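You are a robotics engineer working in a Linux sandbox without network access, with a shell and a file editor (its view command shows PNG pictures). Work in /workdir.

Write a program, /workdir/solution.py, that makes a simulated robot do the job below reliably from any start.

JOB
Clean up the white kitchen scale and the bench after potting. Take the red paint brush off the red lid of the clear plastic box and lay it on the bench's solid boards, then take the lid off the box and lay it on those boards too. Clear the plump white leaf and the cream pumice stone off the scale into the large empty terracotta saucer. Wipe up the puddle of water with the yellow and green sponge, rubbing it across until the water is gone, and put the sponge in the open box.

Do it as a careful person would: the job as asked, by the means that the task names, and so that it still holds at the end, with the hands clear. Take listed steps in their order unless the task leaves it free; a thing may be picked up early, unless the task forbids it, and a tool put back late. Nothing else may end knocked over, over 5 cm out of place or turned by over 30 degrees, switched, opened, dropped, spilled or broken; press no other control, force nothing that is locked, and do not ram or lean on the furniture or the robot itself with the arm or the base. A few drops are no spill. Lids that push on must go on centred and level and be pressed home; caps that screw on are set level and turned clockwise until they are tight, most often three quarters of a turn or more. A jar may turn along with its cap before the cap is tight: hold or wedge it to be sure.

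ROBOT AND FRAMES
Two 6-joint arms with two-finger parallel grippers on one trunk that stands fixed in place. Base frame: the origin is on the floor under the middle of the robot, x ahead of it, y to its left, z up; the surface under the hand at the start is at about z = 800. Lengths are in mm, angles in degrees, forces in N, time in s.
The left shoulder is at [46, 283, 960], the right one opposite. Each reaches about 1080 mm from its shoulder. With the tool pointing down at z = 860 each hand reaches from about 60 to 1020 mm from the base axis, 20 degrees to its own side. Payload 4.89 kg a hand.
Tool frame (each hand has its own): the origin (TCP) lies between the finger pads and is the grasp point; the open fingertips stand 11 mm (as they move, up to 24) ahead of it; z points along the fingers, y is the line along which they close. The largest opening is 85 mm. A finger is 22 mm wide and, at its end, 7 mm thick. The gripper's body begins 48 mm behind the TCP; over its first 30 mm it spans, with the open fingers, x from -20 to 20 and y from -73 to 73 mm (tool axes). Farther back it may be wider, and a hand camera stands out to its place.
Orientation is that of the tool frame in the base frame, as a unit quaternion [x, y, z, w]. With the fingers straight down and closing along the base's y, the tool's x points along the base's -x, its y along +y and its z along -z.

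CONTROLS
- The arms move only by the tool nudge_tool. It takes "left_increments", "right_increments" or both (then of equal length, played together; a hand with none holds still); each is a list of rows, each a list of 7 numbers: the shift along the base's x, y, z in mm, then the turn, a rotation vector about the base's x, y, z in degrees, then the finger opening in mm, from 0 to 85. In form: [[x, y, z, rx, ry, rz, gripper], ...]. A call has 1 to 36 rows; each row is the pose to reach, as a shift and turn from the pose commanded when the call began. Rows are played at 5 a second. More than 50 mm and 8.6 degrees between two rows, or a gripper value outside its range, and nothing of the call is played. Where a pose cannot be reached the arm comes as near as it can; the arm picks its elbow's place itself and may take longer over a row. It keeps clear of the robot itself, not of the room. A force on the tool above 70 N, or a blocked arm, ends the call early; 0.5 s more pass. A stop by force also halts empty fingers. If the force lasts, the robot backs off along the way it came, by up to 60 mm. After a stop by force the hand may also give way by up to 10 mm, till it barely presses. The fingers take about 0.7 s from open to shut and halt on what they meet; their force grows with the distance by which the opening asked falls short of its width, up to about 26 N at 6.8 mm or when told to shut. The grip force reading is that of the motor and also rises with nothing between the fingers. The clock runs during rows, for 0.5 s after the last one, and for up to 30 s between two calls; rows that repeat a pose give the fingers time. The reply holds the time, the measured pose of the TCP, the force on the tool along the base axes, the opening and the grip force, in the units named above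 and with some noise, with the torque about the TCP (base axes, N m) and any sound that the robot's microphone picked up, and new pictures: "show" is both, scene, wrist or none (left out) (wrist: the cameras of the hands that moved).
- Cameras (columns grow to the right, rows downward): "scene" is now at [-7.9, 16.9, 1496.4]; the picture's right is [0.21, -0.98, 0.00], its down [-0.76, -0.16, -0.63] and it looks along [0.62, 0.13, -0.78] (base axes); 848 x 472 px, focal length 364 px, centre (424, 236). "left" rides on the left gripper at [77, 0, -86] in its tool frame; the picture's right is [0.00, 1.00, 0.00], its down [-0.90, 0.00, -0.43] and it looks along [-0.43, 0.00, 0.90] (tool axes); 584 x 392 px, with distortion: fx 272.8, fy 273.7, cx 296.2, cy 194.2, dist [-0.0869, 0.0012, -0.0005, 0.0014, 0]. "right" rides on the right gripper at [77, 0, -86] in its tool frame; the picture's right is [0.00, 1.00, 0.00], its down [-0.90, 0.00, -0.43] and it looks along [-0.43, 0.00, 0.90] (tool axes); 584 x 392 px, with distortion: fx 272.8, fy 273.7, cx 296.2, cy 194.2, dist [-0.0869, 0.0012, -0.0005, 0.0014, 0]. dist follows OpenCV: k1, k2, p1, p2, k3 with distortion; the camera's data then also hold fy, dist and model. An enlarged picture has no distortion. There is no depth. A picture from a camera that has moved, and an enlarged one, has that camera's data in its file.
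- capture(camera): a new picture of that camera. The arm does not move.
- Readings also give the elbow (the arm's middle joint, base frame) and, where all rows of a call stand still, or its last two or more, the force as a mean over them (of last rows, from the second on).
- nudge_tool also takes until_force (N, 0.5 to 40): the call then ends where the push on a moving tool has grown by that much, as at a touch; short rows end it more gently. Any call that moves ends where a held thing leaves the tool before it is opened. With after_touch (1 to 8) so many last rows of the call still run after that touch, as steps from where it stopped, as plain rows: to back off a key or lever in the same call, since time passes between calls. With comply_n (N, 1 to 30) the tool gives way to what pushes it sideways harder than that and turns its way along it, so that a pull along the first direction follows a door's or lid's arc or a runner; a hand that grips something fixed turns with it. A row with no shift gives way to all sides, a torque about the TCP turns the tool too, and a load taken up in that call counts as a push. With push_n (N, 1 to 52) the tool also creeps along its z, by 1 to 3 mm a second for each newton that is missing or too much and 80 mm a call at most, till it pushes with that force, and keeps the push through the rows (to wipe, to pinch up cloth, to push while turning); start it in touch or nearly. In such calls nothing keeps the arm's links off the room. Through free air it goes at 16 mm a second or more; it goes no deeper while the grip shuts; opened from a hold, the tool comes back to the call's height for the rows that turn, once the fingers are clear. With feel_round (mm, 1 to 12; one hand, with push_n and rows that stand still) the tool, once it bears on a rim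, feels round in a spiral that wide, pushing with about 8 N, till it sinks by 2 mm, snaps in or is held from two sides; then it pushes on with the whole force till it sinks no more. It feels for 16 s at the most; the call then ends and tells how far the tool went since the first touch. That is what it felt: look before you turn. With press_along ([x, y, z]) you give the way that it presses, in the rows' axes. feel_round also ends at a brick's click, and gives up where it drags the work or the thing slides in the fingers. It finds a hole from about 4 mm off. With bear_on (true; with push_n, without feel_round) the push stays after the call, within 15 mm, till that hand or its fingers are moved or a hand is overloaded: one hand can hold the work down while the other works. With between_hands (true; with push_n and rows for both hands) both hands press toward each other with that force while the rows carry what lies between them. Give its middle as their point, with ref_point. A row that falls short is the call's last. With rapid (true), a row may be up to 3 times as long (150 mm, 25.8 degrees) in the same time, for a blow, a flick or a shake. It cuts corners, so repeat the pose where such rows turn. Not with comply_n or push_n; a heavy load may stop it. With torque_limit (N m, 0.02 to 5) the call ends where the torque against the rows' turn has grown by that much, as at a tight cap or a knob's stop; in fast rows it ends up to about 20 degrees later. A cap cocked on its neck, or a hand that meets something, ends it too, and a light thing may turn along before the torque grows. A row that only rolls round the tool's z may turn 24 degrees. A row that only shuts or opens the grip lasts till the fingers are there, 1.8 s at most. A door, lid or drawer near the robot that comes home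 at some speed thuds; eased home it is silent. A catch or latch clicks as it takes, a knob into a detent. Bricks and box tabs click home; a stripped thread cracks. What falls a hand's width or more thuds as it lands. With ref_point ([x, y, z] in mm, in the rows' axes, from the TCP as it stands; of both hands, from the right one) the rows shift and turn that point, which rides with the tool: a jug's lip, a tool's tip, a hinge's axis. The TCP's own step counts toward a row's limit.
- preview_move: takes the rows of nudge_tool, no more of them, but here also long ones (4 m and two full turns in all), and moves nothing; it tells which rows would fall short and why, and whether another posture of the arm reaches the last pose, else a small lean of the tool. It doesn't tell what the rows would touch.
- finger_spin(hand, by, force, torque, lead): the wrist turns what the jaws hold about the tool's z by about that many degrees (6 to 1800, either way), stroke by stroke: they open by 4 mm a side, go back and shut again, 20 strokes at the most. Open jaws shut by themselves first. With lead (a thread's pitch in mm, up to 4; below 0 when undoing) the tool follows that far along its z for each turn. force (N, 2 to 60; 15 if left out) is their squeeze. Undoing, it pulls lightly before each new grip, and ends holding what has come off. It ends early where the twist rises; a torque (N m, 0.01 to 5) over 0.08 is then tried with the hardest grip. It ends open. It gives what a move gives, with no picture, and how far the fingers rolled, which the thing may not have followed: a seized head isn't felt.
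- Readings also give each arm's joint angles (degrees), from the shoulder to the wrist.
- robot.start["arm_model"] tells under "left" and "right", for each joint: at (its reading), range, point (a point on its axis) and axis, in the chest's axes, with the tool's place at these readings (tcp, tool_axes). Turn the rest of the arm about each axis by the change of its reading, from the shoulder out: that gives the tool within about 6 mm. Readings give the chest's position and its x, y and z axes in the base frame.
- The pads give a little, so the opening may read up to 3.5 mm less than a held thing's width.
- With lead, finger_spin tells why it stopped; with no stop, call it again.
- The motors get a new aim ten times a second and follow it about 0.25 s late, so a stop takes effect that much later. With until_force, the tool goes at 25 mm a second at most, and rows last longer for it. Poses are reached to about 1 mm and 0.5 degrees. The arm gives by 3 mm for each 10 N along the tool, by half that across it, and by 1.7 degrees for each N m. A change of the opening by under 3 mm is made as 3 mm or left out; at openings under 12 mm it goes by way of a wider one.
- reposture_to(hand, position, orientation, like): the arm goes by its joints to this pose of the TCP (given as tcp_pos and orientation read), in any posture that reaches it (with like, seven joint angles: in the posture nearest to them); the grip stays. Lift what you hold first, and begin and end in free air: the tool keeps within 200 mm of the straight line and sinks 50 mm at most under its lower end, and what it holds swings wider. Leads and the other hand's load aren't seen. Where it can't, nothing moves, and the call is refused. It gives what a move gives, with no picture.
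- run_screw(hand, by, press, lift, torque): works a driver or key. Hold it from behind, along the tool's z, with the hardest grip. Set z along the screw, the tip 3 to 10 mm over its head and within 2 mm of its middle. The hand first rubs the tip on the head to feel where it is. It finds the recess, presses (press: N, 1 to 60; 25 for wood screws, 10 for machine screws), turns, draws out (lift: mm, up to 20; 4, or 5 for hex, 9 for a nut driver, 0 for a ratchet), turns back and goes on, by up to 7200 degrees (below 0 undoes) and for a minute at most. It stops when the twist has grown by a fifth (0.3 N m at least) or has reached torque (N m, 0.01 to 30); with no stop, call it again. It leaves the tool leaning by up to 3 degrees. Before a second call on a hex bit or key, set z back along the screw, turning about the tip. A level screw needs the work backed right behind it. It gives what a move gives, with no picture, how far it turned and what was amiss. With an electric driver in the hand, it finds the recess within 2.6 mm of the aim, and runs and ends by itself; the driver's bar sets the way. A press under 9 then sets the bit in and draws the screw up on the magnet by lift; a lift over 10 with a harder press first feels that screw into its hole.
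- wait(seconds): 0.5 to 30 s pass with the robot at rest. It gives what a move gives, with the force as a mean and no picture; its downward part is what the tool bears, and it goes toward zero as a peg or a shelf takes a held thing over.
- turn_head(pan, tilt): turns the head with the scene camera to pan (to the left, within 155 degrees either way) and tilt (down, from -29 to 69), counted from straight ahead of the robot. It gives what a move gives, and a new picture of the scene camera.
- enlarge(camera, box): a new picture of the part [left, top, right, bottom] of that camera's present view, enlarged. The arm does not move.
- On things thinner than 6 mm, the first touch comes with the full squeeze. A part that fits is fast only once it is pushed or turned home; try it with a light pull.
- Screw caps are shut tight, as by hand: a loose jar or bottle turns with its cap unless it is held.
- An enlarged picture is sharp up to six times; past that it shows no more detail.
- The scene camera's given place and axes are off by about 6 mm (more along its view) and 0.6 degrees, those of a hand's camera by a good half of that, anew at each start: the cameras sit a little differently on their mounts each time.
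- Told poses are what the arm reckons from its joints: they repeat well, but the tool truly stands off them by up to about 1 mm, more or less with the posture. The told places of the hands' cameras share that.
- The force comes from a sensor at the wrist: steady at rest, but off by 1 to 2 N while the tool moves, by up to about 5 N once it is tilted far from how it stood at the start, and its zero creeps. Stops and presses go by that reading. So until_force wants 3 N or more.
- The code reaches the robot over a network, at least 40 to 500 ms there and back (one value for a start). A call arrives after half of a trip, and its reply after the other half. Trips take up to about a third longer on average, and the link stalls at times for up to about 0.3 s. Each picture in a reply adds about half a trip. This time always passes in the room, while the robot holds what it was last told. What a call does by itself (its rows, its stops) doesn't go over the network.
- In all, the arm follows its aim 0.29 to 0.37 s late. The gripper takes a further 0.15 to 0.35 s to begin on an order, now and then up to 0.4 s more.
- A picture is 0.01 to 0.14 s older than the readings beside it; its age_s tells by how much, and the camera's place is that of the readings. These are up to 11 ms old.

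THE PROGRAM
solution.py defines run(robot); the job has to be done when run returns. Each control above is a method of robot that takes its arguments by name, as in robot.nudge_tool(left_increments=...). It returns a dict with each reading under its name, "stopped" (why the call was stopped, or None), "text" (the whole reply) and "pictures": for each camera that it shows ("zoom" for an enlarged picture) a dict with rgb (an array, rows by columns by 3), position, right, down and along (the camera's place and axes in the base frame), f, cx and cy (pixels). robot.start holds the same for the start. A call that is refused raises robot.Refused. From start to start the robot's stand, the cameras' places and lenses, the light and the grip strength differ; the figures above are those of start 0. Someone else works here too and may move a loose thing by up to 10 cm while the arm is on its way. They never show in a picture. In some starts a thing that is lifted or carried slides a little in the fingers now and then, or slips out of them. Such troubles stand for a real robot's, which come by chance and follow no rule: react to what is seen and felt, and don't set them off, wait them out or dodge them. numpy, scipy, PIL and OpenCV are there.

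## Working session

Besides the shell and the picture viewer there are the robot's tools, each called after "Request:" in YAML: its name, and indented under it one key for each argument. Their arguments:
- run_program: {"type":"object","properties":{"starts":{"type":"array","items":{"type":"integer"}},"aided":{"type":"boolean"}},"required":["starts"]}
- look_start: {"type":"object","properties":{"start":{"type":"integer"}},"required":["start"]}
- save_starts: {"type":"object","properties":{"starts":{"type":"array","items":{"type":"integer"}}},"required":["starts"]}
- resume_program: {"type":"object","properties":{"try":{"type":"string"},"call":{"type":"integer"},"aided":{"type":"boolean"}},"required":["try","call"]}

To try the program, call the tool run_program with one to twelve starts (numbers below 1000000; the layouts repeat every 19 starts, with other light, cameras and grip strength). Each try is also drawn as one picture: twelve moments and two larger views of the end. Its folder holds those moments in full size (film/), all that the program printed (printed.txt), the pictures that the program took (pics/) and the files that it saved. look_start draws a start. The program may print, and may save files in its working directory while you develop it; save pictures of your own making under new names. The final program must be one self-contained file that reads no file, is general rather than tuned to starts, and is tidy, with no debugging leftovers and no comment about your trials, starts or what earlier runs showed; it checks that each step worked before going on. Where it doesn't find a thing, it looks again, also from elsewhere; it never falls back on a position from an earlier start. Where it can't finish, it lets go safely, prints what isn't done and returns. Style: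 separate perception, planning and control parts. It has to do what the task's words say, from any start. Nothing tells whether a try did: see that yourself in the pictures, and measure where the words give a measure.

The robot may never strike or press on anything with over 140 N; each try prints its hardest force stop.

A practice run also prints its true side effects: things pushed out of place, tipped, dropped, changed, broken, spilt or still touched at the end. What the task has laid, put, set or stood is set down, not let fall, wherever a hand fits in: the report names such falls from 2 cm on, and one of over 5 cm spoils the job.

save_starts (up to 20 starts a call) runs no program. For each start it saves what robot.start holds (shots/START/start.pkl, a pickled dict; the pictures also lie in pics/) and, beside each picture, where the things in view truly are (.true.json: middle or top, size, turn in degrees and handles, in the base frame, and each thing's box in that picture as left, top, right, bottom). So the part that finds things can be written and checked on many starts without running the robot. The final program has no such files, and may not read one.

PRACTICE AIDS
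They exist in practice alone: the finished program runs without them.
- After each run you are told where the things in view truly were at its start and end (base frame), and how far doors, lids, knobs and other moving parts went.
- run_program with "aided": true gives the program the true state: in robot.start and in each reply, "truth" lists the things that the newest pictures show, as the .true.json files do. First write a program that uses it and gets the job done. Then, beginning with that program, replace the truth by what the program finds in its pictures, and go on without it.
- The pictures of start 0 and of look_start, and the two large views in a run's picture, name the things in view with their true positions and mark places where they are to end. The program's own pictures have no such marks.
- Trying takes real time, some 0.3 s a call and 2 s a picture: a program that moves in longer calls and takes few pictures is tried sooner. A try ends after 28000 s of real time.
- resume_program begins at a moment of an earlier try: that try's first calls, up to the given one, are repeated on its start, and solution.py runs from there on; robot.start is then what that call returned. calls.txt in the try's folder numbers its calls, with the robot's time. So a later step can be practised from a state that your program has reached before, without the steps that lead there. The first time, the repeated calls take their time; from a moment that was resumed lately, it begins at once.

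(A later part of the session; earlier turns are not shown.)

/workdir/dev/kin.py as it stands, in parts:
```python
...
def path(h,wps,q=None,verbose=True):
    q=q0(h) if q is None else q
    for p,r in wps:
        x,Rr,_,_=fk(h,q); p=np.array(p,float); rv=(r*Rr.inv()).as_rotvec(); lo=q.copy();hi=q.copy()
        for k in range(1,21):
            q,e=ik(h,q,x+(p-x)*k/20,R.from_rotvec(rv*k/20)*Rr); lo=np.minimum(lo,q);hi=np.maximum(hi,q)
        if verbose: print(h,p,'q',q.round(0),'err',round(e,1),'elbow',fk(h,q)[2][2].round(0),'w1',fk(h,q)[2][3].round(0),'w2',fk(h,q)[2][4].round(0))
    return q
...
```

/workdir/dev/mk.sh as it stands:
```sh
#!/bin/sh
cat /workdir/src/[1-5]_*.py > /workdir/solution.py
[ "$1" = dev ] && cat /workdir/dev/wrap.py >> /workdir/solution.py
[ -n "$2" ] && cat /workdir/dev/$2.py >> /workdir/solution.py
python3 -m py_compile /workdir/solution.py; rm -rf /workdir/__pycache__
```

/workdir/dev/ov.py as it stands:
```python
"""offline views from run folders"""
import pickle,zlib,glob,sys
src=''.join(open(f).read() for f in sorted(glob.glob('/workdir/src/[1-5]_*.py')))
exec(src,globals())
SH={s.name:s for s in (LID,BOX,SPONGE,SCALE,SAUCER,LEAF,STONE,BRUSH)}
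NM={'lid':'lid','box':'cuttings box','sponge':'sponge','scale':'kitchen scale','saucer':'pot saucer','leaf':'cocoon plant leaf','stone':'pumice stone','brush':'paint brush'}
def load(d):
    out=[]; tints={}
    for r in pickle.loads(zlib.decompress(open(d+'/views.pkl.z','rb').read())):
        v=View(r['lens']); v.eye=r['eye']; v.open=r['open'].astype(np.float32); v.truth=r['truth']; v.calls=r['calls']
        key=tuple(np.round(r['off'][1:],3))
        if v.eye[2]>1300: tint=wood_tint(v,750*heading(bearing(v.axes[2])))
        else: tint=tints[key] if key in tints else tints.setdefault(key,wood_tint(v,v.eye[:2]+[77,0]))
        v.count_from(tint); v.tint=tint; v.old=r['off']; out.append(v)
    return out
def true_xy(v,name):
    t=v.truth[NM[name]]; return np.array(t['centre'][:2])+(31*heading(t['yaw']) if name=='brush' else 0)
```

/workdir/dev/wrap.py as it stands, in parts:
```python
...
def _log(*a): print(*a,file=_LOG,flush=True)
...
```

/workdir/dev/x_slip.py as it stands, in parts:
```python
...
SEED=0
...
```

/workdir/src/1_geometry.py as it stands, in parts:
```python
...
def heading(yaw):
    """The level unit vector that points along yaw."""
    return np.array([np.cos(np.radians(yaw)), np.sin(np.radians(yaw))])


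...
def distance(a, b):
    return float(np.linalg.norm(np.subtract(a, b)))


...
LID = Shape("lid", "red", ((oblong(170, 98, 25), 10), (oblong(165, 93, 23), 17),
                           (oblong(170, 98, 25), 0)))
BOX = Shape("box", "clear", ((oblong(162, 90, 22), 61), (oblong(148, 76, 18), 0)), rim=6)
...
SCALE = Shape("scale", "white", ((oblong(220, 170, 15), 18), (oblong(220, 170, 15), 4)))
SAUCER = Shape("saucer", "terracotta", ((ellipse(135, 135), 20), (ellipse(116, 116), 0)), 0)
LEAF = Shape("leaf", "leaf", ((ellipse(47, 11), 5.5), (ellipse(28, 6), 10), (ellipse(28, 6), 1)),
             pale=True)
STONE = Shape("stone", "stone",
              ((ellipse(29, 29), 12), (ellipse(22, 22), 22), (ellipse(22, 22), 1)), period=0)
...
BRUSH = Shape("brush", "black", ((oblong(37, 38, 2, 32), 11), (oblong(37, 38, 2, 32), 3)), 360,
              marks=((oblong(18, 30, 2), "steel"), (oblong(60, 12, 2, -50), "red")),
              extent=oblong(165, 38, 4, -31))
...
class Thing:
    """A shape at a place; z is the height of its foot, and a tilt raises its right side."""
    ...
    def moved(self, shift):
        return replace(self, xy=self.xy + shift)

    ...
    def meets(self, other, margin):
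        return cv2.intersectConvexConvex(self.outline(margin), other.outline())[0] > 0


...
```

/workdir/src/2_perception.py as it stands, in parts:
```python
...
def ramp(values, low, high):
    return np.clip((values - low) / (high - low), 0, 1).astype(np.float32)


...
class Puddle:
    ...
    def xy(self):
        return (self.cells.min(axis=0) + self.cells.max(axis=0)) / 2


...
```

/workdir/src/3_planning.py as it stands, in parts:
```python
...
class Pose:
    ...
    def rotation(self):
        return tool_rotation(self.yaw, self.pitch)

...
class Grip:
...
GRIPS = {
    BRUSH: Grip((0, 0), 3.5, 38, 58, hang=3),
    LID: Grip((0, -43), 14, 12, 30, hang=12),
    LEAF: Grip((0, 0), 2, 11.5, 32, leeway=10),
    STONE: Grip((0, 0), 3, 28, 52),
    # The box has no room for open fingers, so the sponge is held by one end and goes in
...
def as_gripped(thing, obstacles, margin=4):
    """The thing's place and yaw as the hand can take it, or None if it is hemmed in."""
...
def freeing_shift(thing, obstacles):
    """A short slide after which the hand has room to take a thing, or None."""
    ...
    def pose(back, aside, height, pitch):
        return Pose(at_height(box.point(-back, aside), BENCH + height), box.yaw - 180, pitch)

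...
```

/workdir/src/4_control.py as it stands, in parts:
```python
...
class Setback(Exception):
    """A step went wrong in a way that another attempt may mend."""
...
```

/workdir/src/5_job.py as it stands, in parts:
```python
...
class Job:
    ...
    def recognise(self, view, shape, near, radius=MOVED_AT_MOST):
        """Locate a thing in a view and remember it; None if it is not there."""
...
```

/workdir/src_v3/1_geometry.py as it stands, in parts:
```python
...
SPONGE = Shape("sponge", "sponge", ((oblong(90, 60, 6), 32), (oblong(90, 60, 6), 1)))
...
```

Request:
run_program:
  starts: [1016,1069,1047,1072,1007,1034]
  aided: true

```text
start 1016: the program ran to its end; ended at 474 s after 286 calls; force stops 0; side effects: none; picture: runs/036_start1016/film.png
truly, at the start (base frame, mm): paint brush middle [667.0, -265.0, 872.0], turned 11.0 degrees; potting bench top [760.0, -250.0, 800.0], turned -90.0 degrees; cuttings box middle [650.0, -250.0, 830.0], turned 1.0 degrees; cocoon plant leaf middle [691.0, 205.0, 823.0], turned -90.0 degrees; pot saucer middle [890.0, 170.0, 810.0], turned -90.0 degrees; pumice stone middle [692.0, 133.0, 829.0], turned -88.0 degrees; sponge middle [670.0, -50.0, 816.0]; lid middle [650.0, -250.0, 859.0], turned 1.0 degrees; kitchen scale tare button middle [584.0, 115.0, 819.0], slid to -0.0 (shut 0.0, open 2.0); kitchen scale middle [670.0, 170.0, 809.0], turned -90.0 degrees; shrivelled leaf middle [843.0, -482.0, 803.0], turned -55.0 degrees; cream glazed pot middle [875.0, -635.0, 858.0], turned -90.0 degrees; tool drawer middle [716.0, -250.0, 705.0], slid to 0.0 (shut 0.0, open 320.0); lid middle [900.0, 305.0, 894.0], turned -90.0 degrees
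truly, at the end (base frame, mm): paint brush middle [661.0, -551.0, 806.0], turned 1.0 degrees; potting bench top [760.0, -250.0, 800.0], turned -90.0 degrees; cuttings box middle [653.0, -250.0, 830.0], turned 0.0 degrees; cocoon plant leaf middle [869.0, 190.0, 810.0], turned -24.0 degrees; pot saucer middle [890.0, 170.0, 810.0], turned -90.0 degrees; pumice stone middle [866.0, 160.0, 816.0], turned -93.0 degrees; sponge middle [646.0, -250.0, 820.0]; lid middle [659.0, -390.0, 813.0], turned 0.0 degrees; kitchen scale tare button middle [584.0, 115.0, 819.0], slid to -0.0 (shut 0.0, open 2.0); kitchen scale middle [670.0, 170.0, 809.0], turned -90.0 degrees
truly, parts that move: kitchen scale tare button slides from 0 (shut) to 2 (open) mm: -0 at the start, -0 to -0 on the way, -0 at the end; tool drawer slides from 0 (shut) to 320 (open) mm: 0 at the start, 0 to 0 on the way, 0 at the end; label drawer slides from 0 (shut) to 320 (open) mm: 0 at the start, 0 to 0 on the way, 0 at the end; sprung prong of the tweezer spoon turns from 0 (shut) to 15 (open) degrees: -0 at the start, -0 to -0 on the way, -0 at the end; cloth drawer slides from 0 (shut) to 320 (open) mm: 0 at the start, 0 to 0 on the way, 0 at the end
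FAKE SLIP brush 89  [663.0, -365.0, 806.0] 0
Setback: fake.
Setback: what the right hand held has slipped out.
FAKE SLIP leaf 182  [865.0, 178.0, 810.0] 30
Setback: fake.
FAKE SLIP stone 175  [866.0, 160.0, 816.0] 27
Setback: fake.
FAKE SLIP sponge 0 look [840.0, -172.0, 816.0] None
Setback: fake.
The job is done.

start 1069: the program ran to its end; ended at 579 s after 320 calls; force stops 0; side effects: none; picture: runs/036_start1069/film.png
truly, at the start (base frame, mm): paint brush middle [667.0, -265.0, 872.0], turned 11.0 degrees; cuttings box middle [650.0, -250.0, 830.0], turned 1.0 degrees; cocoon plant leaf middle [691.0, 205.0, 823.0], turned -90.0 degrees; pot saucer middle [890.0, 170.0, 810.0], turned -90.0 degrees; pumice stone middle [692.0, 133.0, 829.0], turned -88.0 degrees; sponge middle [670.0, -50.0, 816.0]; lid middle [650.0, -250.0, 859.0], turned 1.0 degrees; kitchen scale tare button middle [584.0, 115.0, 819.0], slid to -0.0 (shut 0.0, open 2.0); kitchen scale middle [670.0, 170.0, 809.0], turned -90.0 degrees
truly, at the end (base frame, mm): paint brush middle [662.0, -549.0, 806.0], turned 1.0 degrees; potting bench top [760.0, -250.0, 800.0], turned -90.0 degrees; cuttings box middle [651.0, -249.0, 830.0], turned 1.0 degrees; cocoon plant leaf middle [909.0, 168.0, 810.0], turned 0.0 degrees; pot saucer middle [890.0, 170.0, 810.0], turned -90.0 degrees; pumice stone middle [867.0, 176.0, 816.0], turned -90.0 degrees; sponge middle [769.0, -84.0, 816.0]; lid middle [660.0, -389.0, 813.0], turned 0.0 degrees; kitchen scale tare button middle [584.0, 115.0, 819.0], slid to -0.0 (shut 0.0, open 2.0); kitchen scale middle [670.0, 170.0, 809.0], turned -90.0 degrees
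truly, parts that move: kitchen scale tare button slides from 0 (shut) to 2 (open) mm: -0 at the start, -0 to -0 on the way, -0 at the end; label drawer slides from 0 (shut) to 320 (open) mm: 0 at the start, 0 to 0 on the way, 0 at the end; tool drawer slides from 0 (shut) to 320 (open) mm: 0 at the start, 0 to 0 on the way, 0 at the end; sprung prong of the tweezer spoon turns from 0 (shut) to 15 (open) degrees: -0 at the start, -0 to -0 on the way, -0 at the end; cloth drawer slides from 0 (shut) to 320 (open) mm: 0 at the start, 0 to 0 on the way, 0 at the end
FAKE SLIP brush 44  [667.0, -293.0, 874.0] 0
Setback: fake.
FAKE SLIP leaf 89  [767.0, 196.0, 823.0] 30
Setback: fake.
FAKE SLIP sponge 83 box [723.0, -165.0, 816.0] None
Setback: fake.
Setback: the fingers met something on the way to the sponge.
Setback: the fingers met something on the way to the sponge.
Setback: the fingers met something on the way to the sponge.
Setback: the fingers met something on the way to the sponge.
Setback: the fingers met something on the way to the sponge.
Not done: put the sponge in the box; take the hands clear.

start 1047: the program ran to its end; ended at 511 s after 308 calls; force stops 0; side effects: none; picture: runs/036_start1047/film.png
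truly, at the start (base frame, mm): paint brush middle [667.0, -315.0, 872.0], turned 11.0 degrees; cuttings box middle [650.0, -300.0, 830.0], turned 1.0 degrees; cocoon plant leaf middle [691.0, 155.0, 823.0], turned -90.0 degrees; pot saucer middle [890.0, 120.0, 810.0], turned -90.0 degrees; pumice stone middle [692.0, 83.0, 829.0], turned -88.0 degrees; sponge middle [670.0, -100.0, 816.0]; lid middle [650.0, -300.0, 859.0], turned 1.0 degrees; kitchen scale tare button middle [584.0, 65.0, 819.0], slid to -0.0 (shut 0.0, open 2.0); kitchen scale middle [670.0, 120.0, 809.0], turned -90.0 degrees
truly, at the end (base frame, mm): paint brush middle [660.0, -600.0, 806.0], turned -1.0 degrees; potting bench top [760.0, -300.0, 800.0], turned -90.0 degrees; cuttings box middle [651.0, -299.0, 830.0], turned 0.0 degrees; cocoon plant leaf middle [911.0, 121.0, 810.0], turned 0.0 degrees; pot saucer middle [890.0, 120.0, 810.0], turned -90.0 degrees; pumice stone middle [860.0, 120.0, 813.0], turned 100.0 degrees; sponge middle [646.0, -299.0, 820.0]; lid middle [658.0, -441.0, 813.0], turned -1.0 degrees; kitchen scale tare button middle [584.0, 65.0, 819.0], slid to -0.0 (shut 0.0, open 2.0); kitchen scale middle [670.0, 120.0, 809.0], turned -90.0 degrees
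truly, parts that move: kitchen scale tare button slides from 0 (shut) to 2 (open) mm: -0 at the start, -0 to -0 on the way, -0 at the end; label drawer slides from 0 (shut) to 320 (open) mm: 0 at the start, 0 to 0 on the way, 0 at the end; tool drawer slides from 0 (shut) to 320 (open) mm: 0 at the start, 0 to 0 on the way, 0 at the end; sprung prong of the tweezer spoon turns from 0 (shut) to 15 (open) degrees: -0 at the start, -0 to -0 on the way, -0 at the end; cloth drawer slides from 0 (shut) to 320 (open) mm: 0 at the start, 0 to 0 on the way, 0 at the end
FAKE SLIP brush 126  [665.0, -417.0, 806.0] 0
Setback: fake.
FAKE SLIP leaf 54  [717.0, 152.0, 823.0] 30
Setback: fake.
FAKE SLIP stone 112  [797.0, 96.0, 808.0] 120
Setback: fake.
FAKE SLIP sponge 52 first [734.0, -133.0, 816.0] None
Setback: fake.
The job is done.

start 1072: the program ran to its end; ended at 670 s after 302 calls; force stops 0; side effects: none; picture: runs/036_start1072/film.png
truly, at the start (base frame, mm): paint brush middle [667.0, -215.0, 872.0], turned 11.0 degrees; potting bench top [760.0, -200.0, 800.0], turned -90.0 degrees; cuttings box middle [650.0, -200.0, 830.0], turned 1.0 degrees; cocoon plant leaf middle [691.0, 255.0, 823.0], turned -90.0 degrees; pot saucer middle [890.0, 220.0, 810.0], turned -90.0 degrees; pumice stone middle [692.0, 183.0, 829.0], turned -88.0 degrees; sponge middle [670.0, 0.0, 816.0]; lid middle [650.0, -200.0, 859.0], turned 1.0 degrees; kitchen scale tare button middle [584.0, 165.0, 819.0], slid to -0.0 (shut 0.0, open 2.0); kitchen scale middle [670.0, 220.0, 809.0], turned -90.0 degrees; lid middle [900.0, 355.0, 894.0], turned -90.0 degrees
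truly, at the end (base frame, mm): paint brush middle [661.0, -500.0, 806.0], turned 1.0 degrees; potting bench top [760.0, -200.0, 800.0], turned -90.0 degrees; cuttings box middle [650.0, -199.0, 830.0], turned 1.0 degrees; cocoon plant leaf middle [906.0, 220.0, 810.0], turned -180.0 degrees; pot saucer middle [892.0, 220.0, 810.0], turned -91.0 degrees; pumice stone middle [868.0, 220.0, 816.0], turned -89.0 degrees; sponge middle [644.0, -199.0, 820.0]; lid middle [659.0, -342.0, 813.0], turned 0.0 degrees; kitchen scale tare button middle [584.0, 165.0, 819.0], slid to -0.0 (shut 0.0, open 2.0); kitchen scale middle [670.0, 220.0, 809.0], turned -90.0 degrees; sprung prong of the tweezer spoon middle [676.0, -722.0, 805.0], turned to -0.0 degrees (shut 0.0, open 15.0)
truly, parts that move: kitchen scale tare button slides from 0 (shut) to 2 (open) mm: -0 at the start, -0 to -0 on the way, -0 at the end; sprung prong of the tweezer spoon turns from 0 (shut) to 15 (open) degrees: -0 at the start, -0 to -0 on the way, -0 at the end; label drawer slides from 0 (shut) to 320 (open) mm: 0 at the start, 0 to 0 on the way, 0 at the end; tool drawer slides from 0 (shut) to 320 (open) mm: 0 at the start, 0 to 0 on the way, 0 at the end; cloth drawer slides from 0 (shut) to 320 (open) mm: 0 at the start, 0 to 0 on the way, 0 at the end
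FAKE SLIP brush 74  [677.0, -274.0, 806.0] 0
Setback: fake.
Setback: what the right hand held has slipped out.
FAKE SLIP leaf 101  [813.0, 232.0, 805.0] 90
Setback: fake.
FAKE SLIP sponge 25 first [715.0, -27.0, 816.0] None
Setback: fake.
The job is done.

start 1007: the program ran to its end; ended at 554 s after 322 calls; force stops 0; side effects: none; picture: runs/036_start1007/film.png
truly, at the start (base frame, mm): paint brush middle [667.0, -215.0, 872.0], turned 11.0 degrees; potting bench top [760.0, -200.0, 800.0], turned -90.0 degrees; cuttings box middle [650.0, -200.0, 830.0], turned 1.0 degrees; cocoon plant leaf middle [691.0, 255.0, 823.0], turned -90.0 degrees; pot saucer middle [890.0, 220.0, 810.0], turned -90.0 degrees; pumice stone middle [692.0, 183.0, 829.0], turned -88.0 degrees; sponge middle [670.0, 0.0, 816.0]; lid middle [650.0, -200.0, 859.0], turned 1.0 degrees; kitchen scale tare button middle [584.0, 165.0, 819.0], slid to -0.0 (shut 0.0, open 2.0); kitchen scale middle [670.0, 220.0, 809.0], turned -90.0 degrees
truly, at the end (base frame, mm): paint brush middle [660.0, -501.0, 806.0], turned 1.0 degrees; potting bench top [760.0, -200.0, 800.0], turned -90.0 degrees; cuttings box middle [650.0, -199.0, 830.0], turned 1.0 degrees; cocoon plant leaf middle [859.0, 229.0, 810.0], turned -5.0 degrees; pot saucer middle [890.0, 220.0, 810.0], turned -90.0 degrees; pumice stone middle [919.0, 215.0, 813.0], turned 146.0 degrees; sponge middle [643.0, -200.0, 820.0]; kitchen scale tare button middle [584.0, 165.0, 819.0], slid to -0.0 (shut 0.0, open 2.0); lid middle [659.0, -339.0, 813.0], turned 1.0 degrees; kitchen scale middle [670.0, 220.0, 809.0], turned -90.0 degrees; sprung prong of the tweezer spoon middle [676.0, -722.0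, 805.0], turned to -0.0 degrees (shut 0.0, open 15.0)
truly, parts that move: kitchen scale tare button slides from 0 (shut) to 2 (open) mm: -0 at the start, -0 to -0 on the way, -0 at the end; sprung prong of the tweezer spoon turns from 0 (shut) to 15 (open) degrees: -0 at the start, -0 to -0 on the way, -0 at the end; label drawer slides from 0 (shut) to 320 (open) mm: 0 at the start, 0 to 0 on the way, 0 at the end; tool drawer slides from 0 (shut) to 320 (open) mm: 0 at the start, 0 to 0 on the way, 0 at the end; cloth drawer slides from 0 (shut) to 320 (open) mm: 0 at the start, 0 to 0 on the way, 0 at the end
FAKE SLIP brush 126  [665.0, -303.0, 806.0] 0
Setback: fake.
Setback: what the right hand held has slipped out.
Setback: what the right hand held has slipped out.
FAKE SLIP leaf 153  [859.0, 229.0, 810.0] 90
Setback: fake.
FAKE SLIP stone 112  [801.0, 169.0, 808.0] 120
Setback: fake.
FAKE SLIP sponge 0 look [843.0, -121.0, 816.0] None
Setback: fake.
The job is done.

start 1034: the program ran to its end; ended at 471 s after 261 calls; force stops 0; side effects: none; picture: runs/036_start1034/film.png
truly, at the start (base frame, mm): paint brush middle [667.0, -215.0, 872.0], turned 11.0 degrees; potting bench top [760.0, -200.0, 800.0], turned -90.0 degrees; cuttings box middle [650.0, -200.0, 830.0], turned 1.0 degrees; cocoon plant leaf middle [691.0, 255.0, 823.0], turned -90.0 degrees; pot saucer middle [890.0, 220.0, 810.0], turned -90.0 degrees; pumice stone middle [692.0, 183.0, 829.0], turned -88.0 degrees; sponge middle [670.0, 0.0, 816.0]; lid middle [650.0, -200.0, 859.0], turned 1.0 degrees; kitchen scale middle [670.0, 220.0, 809.0], turned -90.0 degrees; kitchen scale tare button middle [584.0, 165.0, 819.0], slid to -0.0 (shut 0.0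, open 2.0); lid middle [900.0, 355.0, 894.0], turned -90.0 degrees; fertiliser jar middle [900.0, 355.0, 849.0], turned -90.0 degrees; label drawer middle [717.0, 338.0, 705.0], slid to 0.0 (shut 0.0, open 320.0)
truly, at the end (base frame, mm): paint brush middle [660.0, -500.0, 806.0], turned 0.0 degrees; potting bench top [760.0, -200.0, 800.0], turned -90.0 degrees; cuttings box middle [651.0, -199.0, 830.0], turned 0.0 degrees; cocoon plant leaf middle [910.0, 218.0, 810.0], turned 0.0 degrees; pot saucer middle [890.0, 220.0, 810.0], turned -90.0 degrees; pumice stone middle [866.0, 226.0, 816.0], turned -91.0 degrees; sponge middle [645.0, -199.0, 820.0]; lid middle [659.0, -340.0, 813.0], turned 0.0 degrees; kitchen scale tare button middle [584.0, 165.0, 819.0], slid to -0.0 (shut 0.0, open 2.0); kitchen scale middle [670.0, 220.0, 809.0], turned -90.0 degrees; sprung prong of the tweezer spoon middle [676.0, -722.0, 805.0], turned to -0.0 degrees (shut 0.0, open 15.0)
truly, parts that move: kitchen scale tare button slides from 0 (shut) to 2 (open) mm: -0 at the start, -0 to -0 on the way, -0 at the end; label drawer slides from 0 (shut) to 320 (open) mm: 0 at the start, 0 to 0 on the way, 0 at the end; sprung prong of the tweezer spoon turns from 0 (shut) to 15 (open) degrees: -0 at the start, -0 to -0 on the way, -0 at the end; tool drawer slides from 0 (shut) to 320 (open) mm: 0 at the start, 0 to 0 on the way, 0 at the end; cloth drawer slides from 0 (shut) to 320 (open) mm: 0 at the start, 0 to 0 on the way, 0 at the end
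FAKE SLIP brush 124  [663.0, -326.0, 806.0] 0
Setback: fake.
FAKE SLIP leaf 79  [744.0, 229.0, 823.0] 150
Setback: fake.
FAKE SLIP sponge 65 box [772.0, -158.0, 816.0] None
Setback: fake.
The job is done.
```

```bash
cd /workdir && n=$(grep -n "FAKE" runs/036_start1069/log.txt | tail -1 | cut -d: -f1); sed -n "$((n-3)),$((n+62))p" runs/036_start1069/log.txt | grep -v capture | cut -c1-125
```

```text
   PUDDLE None
219 t404 r 11 [ 717. -222.  953.] gap 67.7 gf 0.0 F [1.0, 0.5, 0.3] 
      true sponge [863.0, -171.0, 858.0] -> [723.0, -165.0, 816.0] None None
FAKE SLIP
220 t407 r 11 [ 500. -449. 1100.] gap 85.3 gf 0.1 F [0.9, 1.1, 0.1] 
222 t410 r 10 [ 718. -222.  989.] gap 85.3 gf 0.0 F [0.2, 0.0, 0.5] 
   LOC sponge [ 723. -164.] yaw 72 z 804 s 0.63 err [-0.1  1.1] 72
   LOC sponge [ 724. -162.] yaw 72 z 800 s 0.63 err [1.4 2.8] 72
   LOC sponge [ 724. -162.] yaw 72 z 800 s 0.63 err [1.4 2.8] 72
   LOC sponge [ 716. -172.] yaw 71 z 822 s 0.57 err [-7.4 -6.8] 71
   LOC sponge [ 724. -162.] yaw 72 z 800 s 0.63 err [1.4 2.8] 72
   LOC sponge none 
   LOC sponge [ 714. -175.] yaw 72 z 800 s 0.46 err [-9.2 -9.6] 72
225 t416 r 4 [ 725. -163.  990.] gap 85.3 gf 0.1 F [0.0, 0.3, 0.5] 
   LOC sponge [ 723. -163.] yaw 72 z 800 s 0.66 err [0.2 1.7] 72
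   LOC sponge [ 722. -163.] yaw 72 z 804 s 0.67 err [-1.   1.6] 72
   LOC sponge [ 723. -163.] yaw 72 z 800 s 0.66 err [0.2 1.7] 72
   LOC sponge [ 709. -158.] yaw 71 z 800 s 0.41 err [-13.6   7.1] 71
   LOC sponge [ 712. -170.] yaw 72 z 800 s 0.42 err [-11.5  -4.7] 72
   LOC box [ 648. -247.] yaw -1 z 800 s 0.84 err [-3.   2.4] -1
229 t424 r 3 [ 724. -164.  990.] gap 85.3 gf 0.0 F [-0.1, 0.8, 0.4] 
   LOC sponge [ 723. -163.] yaw 72 z 800 s 0.66 err [0.3 1.8] 72
   LOC sponge [ 722. -163.] yaw 72 z 804 s 0.67 err [-0.9  1.6] 72
   LOC sponge [ 723. -163.] yaw 72 z 800 s 0.66 err [0.3 1.8] 72
   LOC sponge [ 709. -158.] yaw 72 z 800 s 0.42 err [-13.7   7. ] 72
   LOC sponge [ 711. -170.] yaw 72 z 800 s 0.43 err [-11.7  -4.9] 72
231 t431 r 11 [ 730. -150.  915.] gap 0.0 gf 18.5 F [0.1, 0.4, 0.6] 
232 t435 r 24 [ 731. -150.  853.] gap 0.0 gf 13.0 F [-0.2, 0.1, 2.4] stopped in row 19 (right hand): TOUCH
233 t437 r 3 [ 731. -150.  852.] gap 0.0 gf 13.2 F [0.2, -0.1, 3.0] 
234 t442 r 24 [778. -69. 852.] gap 0.0 gf 13.3 F [-1.2, -1.8, 3.6] 
      true sponge [723.0, -165.0, 816.0] -> [768.0, -86.0, 818.0] None None
235 t444 r 7 [778. -69. 913.] gap 0.0 gf 18.6 F [0.1, 0.4, 0.0] 
238 t448 r 12 [ 723. -163.  988.] gap 85.3 gf 0.0 F [0.5, 0.4, 0.5] 
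   LOC sponge [770. -83.] yaw 72 z 800 s 0.67 err [1.5 0.6] 72
   LOC sponge [769. -85.] yaw 72 z 804 s 0.68 err [-0.5 -0.6] 72
   LOC sponge [770. -83.] yaw 72 z 800 s 0.67 err [1.5 0.6] 72
   LOC sponge none 
   LOC sponge [ 749. -100.] yaw 72 z 800 s 0.49 err [-19.7 -16.2] 72
241 t454 r 5 [771. -83. 988.] gap 85.3 gf 0.1 F [-0.1, 0.0, 0.4] 
   LOC sponge [769. -84.] yaw 71 z 800 s 0.67 err [0.2 0.2] 71
   LOC sponge [755. -78.] yaw 71 z 800 s 0.41 err [-13.5   5.8] 71
   LOC sponge [756. -91.] yaw 71 z 800 s 0.45 err [-12.6  -7.1] 71
244 t461 r 16 [ 757. -121.  878.] gap 85.3 gf 0.0 F [1.7, 1.0, 1.6] 
   LOC sponge [768. -86.] yaw 72 z 800 s 0.71 err [-1.1 -2.1] 72
246 t463 r 2 [ 756. -123.  873.] gap 85.3 gf 0.1 F [1.6, 0.9, 1.4] 
247 t465 r 9 [ 756. -123.  852.] gap 85.3 gf 0.1 F [1.8, 1.2, 1.6] stopped in row 6 (right hand): TOUCH
248 t466 r 4 [ 756. -123.  892.] gap 85.3 gf 0.0 F [1.4, 1.1, 1.3] 
250 t468 r 2 [ 755. -123.  950.] gap 85.3 gf 0.1 F [1.2, 0.8, 0.7] 
252 t471 r 15 [ 499. -450. 1101.] gap 85.3 gf 0.1 F [0.2, 0.7, 0.0] 
254 t475 r 13 [768. -86. 990.] gap 85.3 gf 0.1 F [0.2, 0.0, 0.8] 
   LOC sponge [769. -84.] yaw 71 z 800 s 0.66 err [-0.   0.1] 71
   LOC sponge [755. -79.] yaw 71 z 800 s 0.41 err [-13.8   5.4] 71
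   LOC sponge [756. -92.] yaw 71 z 800 s 0.45 err [-12.8  -7.9] 71
   LOC box [ 649. -241.] yaw 0 z 800 s 0.70 err [-2.5  8.2] 0
258 t478 r 3 [769. -84. 990.] gap 85.3 gf 0.1 F [0.4, 0.2, 0.7] 
   LOC sponge [769. -84.] yaw 71 z 800 s 0.66 err [0.3 0.3] 71
```

View /workdir/runs/036_start1069/film.png

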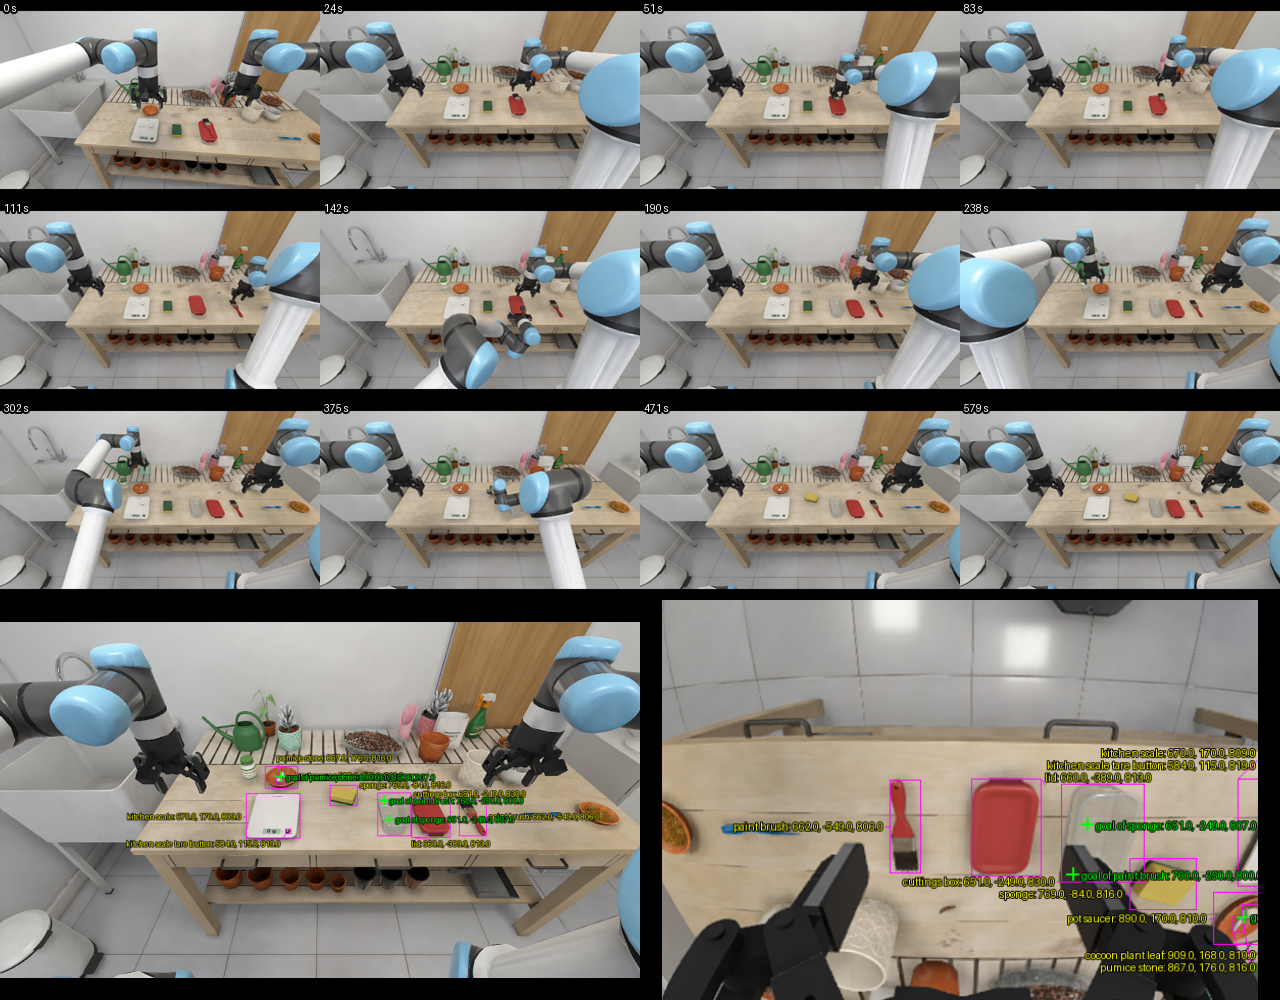

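```bash
cd /workdir && grep -c preview runs/036*/log.txt; python3 - <<'E'
import sys; sys.path.insert(0,'dev'); from sub import sub
sub(1,'''def finger_sections(opening):''','''CAMERA_HOUSING = np.array([(x, y, z) for x in (55, 76, 97) for y in (-24, 0, 24)
                           for z in (-75, -108)])


def finger_sections(opening):''')
sub(3,'''    """Whether the gripper stays clear of the obstacles in a pose."""''','''    """Whether the gripper and its camera stay clear of the obstacles in a pose."""''')
sub(3,'''    points = pose.position + pose.rotation.apply(edges)
''','''    points = pose.position + pose.rotation.apply(np.vstack([edges, CAMERA_HOUSING]))
''')
sub(3,'def as_gripped(thing, obstacles, margin=4):','def as_gripped(thing, obstacles, margin):')
sub(3,'def freeing_shift(thing, obstacles):','def freeing_shift(thing, obstacles, margin):')
sub(3,'''        return not any(moved.meets(other, 2) for other in obstacles) and as_gripped(moved, obstacles)
''','''        clear = not any(moved.meets(other, 2) for other in obstacles)
        return clear and as_gripped(moved, obstacles, margin)
''')
sub(5,'''            elif as_gripped(thing, obstacles):
                return
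            else:
                shift = freeing_shift(thing, obstacles)
''','''            elif as_gripped(thing, obstacles, self.room[shape]):
                return
            else:
                shift = freeing_shift(thing, obstacles, self.room[shape])
''')
sub(5,'''            raise Setback(f"the fingers met something on the way to the {shape.name}")
''','''            self.room[shape] += 12
            raise Setback(f"the hand met something on the way to the {shape.name}")
''')
sub(5,'''        self.puddle = None
        self.box_open''','''        self.room = dict.fromkeys(GRIPS, 4)     # shape -> free space to ask for round the hand
        self.puddle = None
        self.box_open''')
sub(2,'yellow = ramp(-blue, 0.2, 0.7)','yellow = ramp(-blue, 0.2, 0.58)')
E
cat > dev/t24.py <<'E'
from ov import *
T=lambda s,x,y,yaw=0,z=800:Thing(s,np.array([x,y],float),yaw,z)
obs=[T(BOX,650,-250),T(LID,660,-390,0,805),T(SCALE,670,170),T(SAUCER,890,170),T(BRUSH,692,-550)]
for x,y,yaw in [(670,-50,0),(723,-165,72),(769,-84,72),(780,-250,0),(800,-200,10),(850,-170,0),(850,-50,0),(850,50,0),(760,20,-70),(790,-390,0),(700,-130,0)]:
    t=T(SPONGE,x,y,yaw); o=[k for k in obs if k.top>803]
    print(x,y,yaw,bool(as_gripped(t,o,4)),None if as_gripped(t,o,4) else np.round(freeing_shift(t,o,4)))
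E
python3 dev/t24.py
```

```text
runs/036_start1007/log.txt:2
runs/036_start1016/log.txt:5
runs/036_start1034/log.txt:2
runs/036_start1047/log.txt:8
runs/036_start1069/log.txt:2
runs/036_start1072/log.txt:1
670 -50 0 True None
723 -165 72 False [127.  46.]
769 -84 72 False [75.  0.]
780 -250 0 False [111.  93.]
800 -200 10 False [48. 82.]
850 -170 0 True None
850 -50 0 True None
850 50 0 True None
760 20 -70 True None
790 -390 0 True None
700 -130 0 False [ 6. 34.]
```

```bash
cd /workdir && python3 - <<'E'
import sys; sys.path.insert(0,'dev'); from sub import sub
sub(5,'''        """Locate a thing in a view and remember it; None if it is not there."""
        best = None
''','''        """Locate a thing in a view and remember it; None if it is not there."""
        if shape is BRUSH and distance(near, self.things[LID].xy) < 200:
            self.recognise(view, LID, self.things[LID].xy)      # the brush's height depends on it
        best = None
''')
sub(3,'''        return clear and as_gripped(moved, obstacles, margin)
''','''        return clear and NEAREST < moved.xy[0] < FARTHEST and as_gripped(moved, obstacles, margin)
''')
sub(3,'''WIPING_PITCH = 40
''','''NEAREST, FARTHEST = 600, 940    # the stretch ahead in which the hands work with ease
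WIPING_PITCH = 40
''')
sub(3,'np.arange(640.0, 941, spacing)','np.arange(NEAREST + 40.0, FARTHEST, spacing)')
E
cat > dev/x_move.py <<'E'

# emulate things that move while the arm is on its way: the sighting before the approach is displaced
_ci=Job.close_in; _hb=Job.hold_box; _done=set(); _rng=np.random.default_rng(SEED:=3)
def _shift(name,lo=0,hi=360):
    s=_rng.uniform(60,100)*heading(_rng.uniform(lo,hi)); print('FAKE MOVE',name,s.round()); _log('FAKE MOVE',name,s.round()); return s
def close_in(self,arm,thing,go_to):
    sh=thing.shape
    if sh not in _done and sh is not LID:
        _done.add(sh); s=_shift(sh.name,*{LEAF:(120,240),STONE:(100,200),SAUCER:(60,300),SPONGE:(-40,40)}.get(sh,(0,360)))
        thing=self.things[sh]=thing.moved(s)
        if sh is BRUSH:
            for k in (LID,BOX): self.things[k]=self.things[k].moved(s)
    return _ci(self,arm,thing,go_to)
def hold_box(self):
    if LID not in _done:
        _done.add(LID); s=_shift('lid',100,260)
        for k in (LID,BOX): self.things[k]=self.things[k].moved(s)
    return _hb(self)
Job.close_in=close_in; Job.hold_box=hold_box
def _run2(robot,_r=_run):
    global _rng; _rng=np.random.default_rng(int(abs(robot.start['left_tcp_pos'][0]*10+robot.start['right_tcp_pos'][1]*1000))); _r(robot)
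_run=_run2
E
sh dev/mk.sh dev x_move
```

```text
(no output)
```

Request:
run_program:
  starts: [42,1005,1054,1018]
  aided: true

```text
start 42: the program ran to its end; ended at 391 s after 241 calls; force stops 0; side effects: none; picture: runs/037_start42/film.png
truly, at the start (base frame, mm): paint brush middle [667.0, -215.0, 872.0], turned 11.0 degrees; cuttings box middle [650.0, -200.0, 830.0], turned 1.0 degrees; cocoon plant leaf middle [691.0, 255.0, 823.0], turned -90.0 degrees; pot saucer middle [890.0, 220.0, 810.0], turned -90.0 degrees; pumice stone middle [692.0, 183.0, 829.0], turned -88.0 degrees; sponge middle [670.0, 0.0, 816.0]; lid middle [650.0, -200.0, 859.0], turned 1.0 degrees; kitchen scale tare button middle [584.0, 165.0, 819.0], slid to -0.0 (shut 0.0, open 2.0); shrivelled leaf middle [843.0, -432.0, 803.0], turned -55.0 degrees; kitchen scale middle [670.0, 220.0, 809.0], turned -90.0 degrees; cream glazed pot middle [875.0, -585.0, 858.0], turned -90.0 degrees; tool drawer middle [716.0, -200.0, 705.0], slid to 0.0 (shut 0.0, open 320.0)
truly, at the end (base frame, mm): paint brush middle [661.0, -499.0, 806.0], turned 0.0 degrees; potting bench top [760.0, -200.0, 800.0], turned -90.0 degrees; cuttings box middle [667.0, -178.0, 830.0], turned -3.0 degrees; cocoon plant leaf middle [909.0, 223.0, 810.0], turned 1.0 degrees; pot saucer middle [890.0, 220.0, 810.0], turned -90.0 degrees; pumice stone middle [867.0, 216.0, 816.0], turned -88.0 degrees; sponge middle [660.0, -177.0, 820.0]; kitchen scale tare button middle [584.0, 165.0, 819.0], slid to -0.0 (shut 0.0, open 2.0); lid middle [677.0, -313.0, 813.0], turned -1.0 degrees; kitchen scale middle [670.0, 220.0, 809.0], turned -90.0 degrees; sprung prong of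 the tweezer spoon middle [676.0, -722.0, 805.0], turned to -0.0 degrees (shut 0.0, open 15.0)
truly, parts that move: kitchen scale tare button slides from 0 (shut) to 2 (open) mm: -0 at the start, -0 to -0 on the way, -0 at the end; tool drawer slides from 0 (shut) to 320 (open) mm: 0 at the start, 0 to 0 on the way, 0 at the end; sprung prong of the tweezer spoon turns from 0 (shut) to 15 (open) degrees: -0 at the start, -0 to -0 on the way, -0 at the end; label drawer slides from 0 (shut) to 320 (open) mm: 0 at the start, 0 to 0 on the way, 0 at the end; cloth drawer slides from 0 (shut) to 320 (open) mm: 0 at the start, 0 to 0 on the way, 0 at the end
FAKE MOVE brush [72. 55.]
FAKE MOVE lid [-42. -68.]
Setback: the box was out of the left hand's reach.
FAKE MOVE leaf [-60. -12.]
FAKE MOVE saucer [-21.  80.]
MOVED fertiliser jar [900.0, 355.0, 849.0] [911.0, 359.0, 852.0]
MOVED fertiliser jar [912.0, 359.0, 852.0] [902.0, 354.0, 849.0]
FAKE MOVE stone [-70.  61.]
FAKE MOVE sponge [65. 12.]
FAKE MOVE box [67. 11.]
The job is done.

start 1005: the program ran to its end; ended at 400 s after 230 calls; force stops 0; side effects: none; picture: runs/037_start1005/film.png
truly, at the start (base frame, mm): paint brush middle [717.0, -265.0, 872.0], turned 11.0 degrees; cuttings box middle [700.0, -250.0, 830.0], turned 1.0 degrees; cocoon plant leaf middle [741.0, 205.0, 823.0], turned -90.0 degrees; pot saucer middle [940.0, 170.0, 810.0], turned -90.0 degrees; pumice stone middle [742.0, 133.0, 829.0], turned -88.0 degrees; sponge middle [720.0, -50.0, 816.0]; lid middle [700.0, -250.0, 859.0], turned 1.0 degrees; shrivelled leaf middle [893.0, -482.0, 803.0], turned -55.0 degrees; kitchen scale tare button middle [634.0, 115.0, 819.0], slid to -0.0 (shut 0.0, open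 2.0); tool drawer middle [766.0, -250.0, 705.0], slid to 0.0 (shut 0.0, open 320.0); cream glazed pot middle [925.0, -635.0, 858.0], turned -90.0 degrees
truly, at the end (base frame, mm): paint brush middle [711.0, -550.0, 806.0], turned 0.0 degrees; potting bench top [810.0, -250.0, 800.0], turned -90.0 degrees; cuttings box middle [703.0, -250.0, 830.0], turned 0.0 degrees; cocoon plant leaf middle [964.0, 171.0, 810.0], turned 1.0 degrees; pot saucer middle [940.0, 170.0, 810.0], turned -90.0 degrees; pumice stone middle [916.0, 169.0, 816.0], turned -88.0 degrees; sponge middle [698.0, -250.0, 820.0]; lid middle [710.0, -392.0, 813.0], turned 0.0 degrees; kitchen scale tare button middle [634.0, 115.0, 819.0], slid to -0.0 (shut 0.0, open 2.0); kitchen scale middle [720.0, 170.0, 809.0], turned -90.0 degrees
truly, parts that move: kitchen scale tare button slides from 0 (shut) to 2 (open) mm: -0 at the start, -0 to -0 on the way, -0 at the end; tool drawer slides from 0 (shut) to 320 (open) mm: 0 at the start, 0 to 0 on the way, 0 at the end; label drawer slides from 0 (shut) to 320 (open) mm: 0 at the start, 0 to 0 on the way, 0 at the end; sprung prong of the tweezer spoon turns from 0 (shut) to 15 (open) degrees: -0 at the start, -0 to -0 on the way, -0 at the end; cloth drawer slides from 0 (shut) to 320 (open) mm: 0 at the start, 0 to 0 on the way, 0 at the end
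FAKE MOVE brush [ 1. 73.]
FAKE MOVE lid [-70.  38.]
Setback: the box is no longer where it was.
FAKE MOVE leaf [-69. -26.]
FAKE MOVE saucer [29. 55.]
FAKE MOVE stone [-50.  43.]
FAKE MOVE sponge [63. 15.]
FAKE MOVE box [-48.  39.]
The job is done.

start 1054: the program ran to its end; ended at 503 s after 220 calls; force stops 0; side effects: none; picture: runs/037_start1054/film.png
truly, at the start (base frame, mm): paint brush middle [667.0, -265.0, 872.0], turned 11.0 degrees; potting bench top [760.0, -250.0, 800.0], turned -90.0 degrees; cuttings box middle [650.0, -250.0, 830.0], turned 1.0 degrees; cocoon plant leaf middle [691.0, 205.0, 823.0], turned -90.0 degrees; pot saucer middle [890.0, 170.0, 810.0], turned -90.0 degrees; pumice stone middle [692.0, 133.0, 829.0], turned -88.0 degrees; sponge middle [670.0, -50.0, 816.0]; lid middle [650.0, -250.0, 859.0], turned 1.0 degrees; kitchen scale tare button middle [584.0, 115.0, 819.0], slid to -0.0 (shut 0.0, open 2.0); kitchen scale middle [670.0, 170.0, 809.0], turned -90.0 degrees; lid middle [900.0, 305.0, 894.0], turned -90.0 degrees; fertiliser jar middle [900.0, 305.0, 849.0], turned -90.0 degrees; label drawer middle [717.0, 288.0, 705.0], slid to 0.0 (shut 0.0, open 320.0)
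truly, at the end (base frame, mm): paint brush middle [661.0, -550.0, 806.0], turned 1.0 degrees; potting bench top [760.0, -250.0, 800.0], turned -90.0 degrees; cuttings box middle [653.0, -249.0, 830.0], turned 1.0 degrees; cocoon plant leaf middle [910.0, 172.0, 810.0], turned 0.0 degrees; pot saucer middle [890.0, 170.0, 810.0], turned -90.0 degrees; pumice stone middle [866.0, 168.0, 816.0], turned -89.0 degrees; sponge middle [648.0, -249.0, 820.0]; lid middle [659.0, -391.0, 813.0], turned 0.0 degrees; kitchen scale tare button middle [584.0, 115.0, 819.0], slid to -0.0 (shut 0.0, open 2.0); kitchen scale middle [670.0, 170.0, 809.0], turned -90.0 degrees
truly, parts that move: kitchen scale tare button slides from 0 (shut) to 2 (open) mm: -0 at the start, -0 to -0 on the way, -0 at the end; label drawer slides from 0 (shut) to 320 (open) mm: 0 at the start, 0 to 0 on the way, 0 at the end; tool drawer slides from 0 (shut) to 320 (open) mm: 0 at the start, 0 to 0 on the way, 0 at the end; sprung prong of the tweezer spoon turns from 0 (shut) to 15 (open) degrees: -0 at the start, -0 to -0 on the way, -0 at the end; cloth drawer slides from 0 (shut) to 320 (open) mm: 0 at the start, 0 to 0 on the way, 0 at the end
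FAKE MOVE brush [66. -5.]
FAKE MOVE lid [-38.  66.]
Setback: the box is no longer where it was.
FAKE MOVE leaf [-69.  30.]
FAKE MOVE saucer [-30.  63.]
FAKE MOVE stone [-49.  60.]
FAKE MOVE sponge [96. 22.]
FAKE MOVE box [  8. -85.]
The job is done.

start 1018: the program ran to its end; ended at 404 s after 222 calls; force stops 0; side effects: none; picture: runs/037_start1018/film.png
truly, at the start (base frame, mm): paint brush middle [717.0, -265.0, 872.0], turned 11.0 degrees; potting bench top [810.0, -250.0, 800.0], turned -90.0 degrees; cuttings box middle [700.0, -250.0, 830.0], turned 1.0 degrees; cocoon plant leaf middle [741.0, 205.0, 823.0], turned -90.0 degrees; pot saucer middle [940.0, 170.0, 810.0], turned -90.0 degrees; pumice stone middle [742.0, 133.0, 829.0], turned -88.0 degrees; sponge middle [720.0, -50.0, 816.0]; kitchen scale tare button middle [634.0, 115.0, 819.0], slid to -0.0 (shut 0.0, open 2.0); kitchen scale middle [720.0, 170.0, 809.0], turned -90.0 degrees; lid middle [700.0, -250.0, 859.0], turned 1.0 degrees; lid middle [950.0, 305.0, 894.0], turned -90.0 degrees; fertiliser jar middle [950.0, 305.0, 849.0], turned -90.0 degrees; label drawer middle [767.0, 288.0, 705.0], slid to 0.0 (shut 0.0, open 320.0)
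truly, at the end (base frame, mm): paint brush middle [712.0, -551.0, 806.0], turned 0.0 degrees; potting bench top [810.0, -250.0, 800.0], turned -90.0 degrees; cuttings box middle [700.0, -251.0, 830.0], turned 1.0 degrees; cocoon plant leaf middle [958.0, 170.0, 810.0], turned -3.0 degrees; pot saucer middle [940.0, 170.0, 810.0], turned -90.0 degrees; pumice stone middle [917.0, 173.0, 816.0], turned -94.0 degrees; sponge middle [693.0, -251.0, 820.0]; lid middle [708.0, -393.0, 813.0], turned 1.0 degrees; kitchen scale tare button middle [634.0, 115.0, 819.0], slid to -0.0 (shut 0.0, open 2.0); kitchen scale middle [720.0, 170.0, 809.0], turned -90.0 degrees
truly, parts that move: kitchen scale tare button slides from 0 (shut) to 2 (open) mm: -0 at the start, -0 to -0 on the way, -0 at the end; label drawer slides from 0 (shut) to 320 (open) mm: 0 at the start, 0 to 0 on the way, 0 at the end; tool drawer slides from 0 (shut) to 320 (open) mm: 0 at the start, 0 to 0 on the way, 0 at the end; sprung prong of the tweezer spoon turns from 0 (shut) to 15 (open) degrees: -0 at the start, -0 to -0 on the way, -0 at the end; cloth drawer slides from 0 (shut) to 320 (open) mm: 0 at the start, 0 to 0 on the way, 0 at the end
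FAKE MOVE brush [-82. -29.]
FAKE MOVE lid [-62. -31.]
Setback: the box is no longer where it was.
FAKE MOVE leaf [-63. -20.]
FAKE MOVE saucer [-63.  62.]
FAKE MOVE stone [-65. -19.]
FAKE MOVE sponge [ 52. -32.]
FAKE MOVE box [  2. -97.]
The job is done.
```

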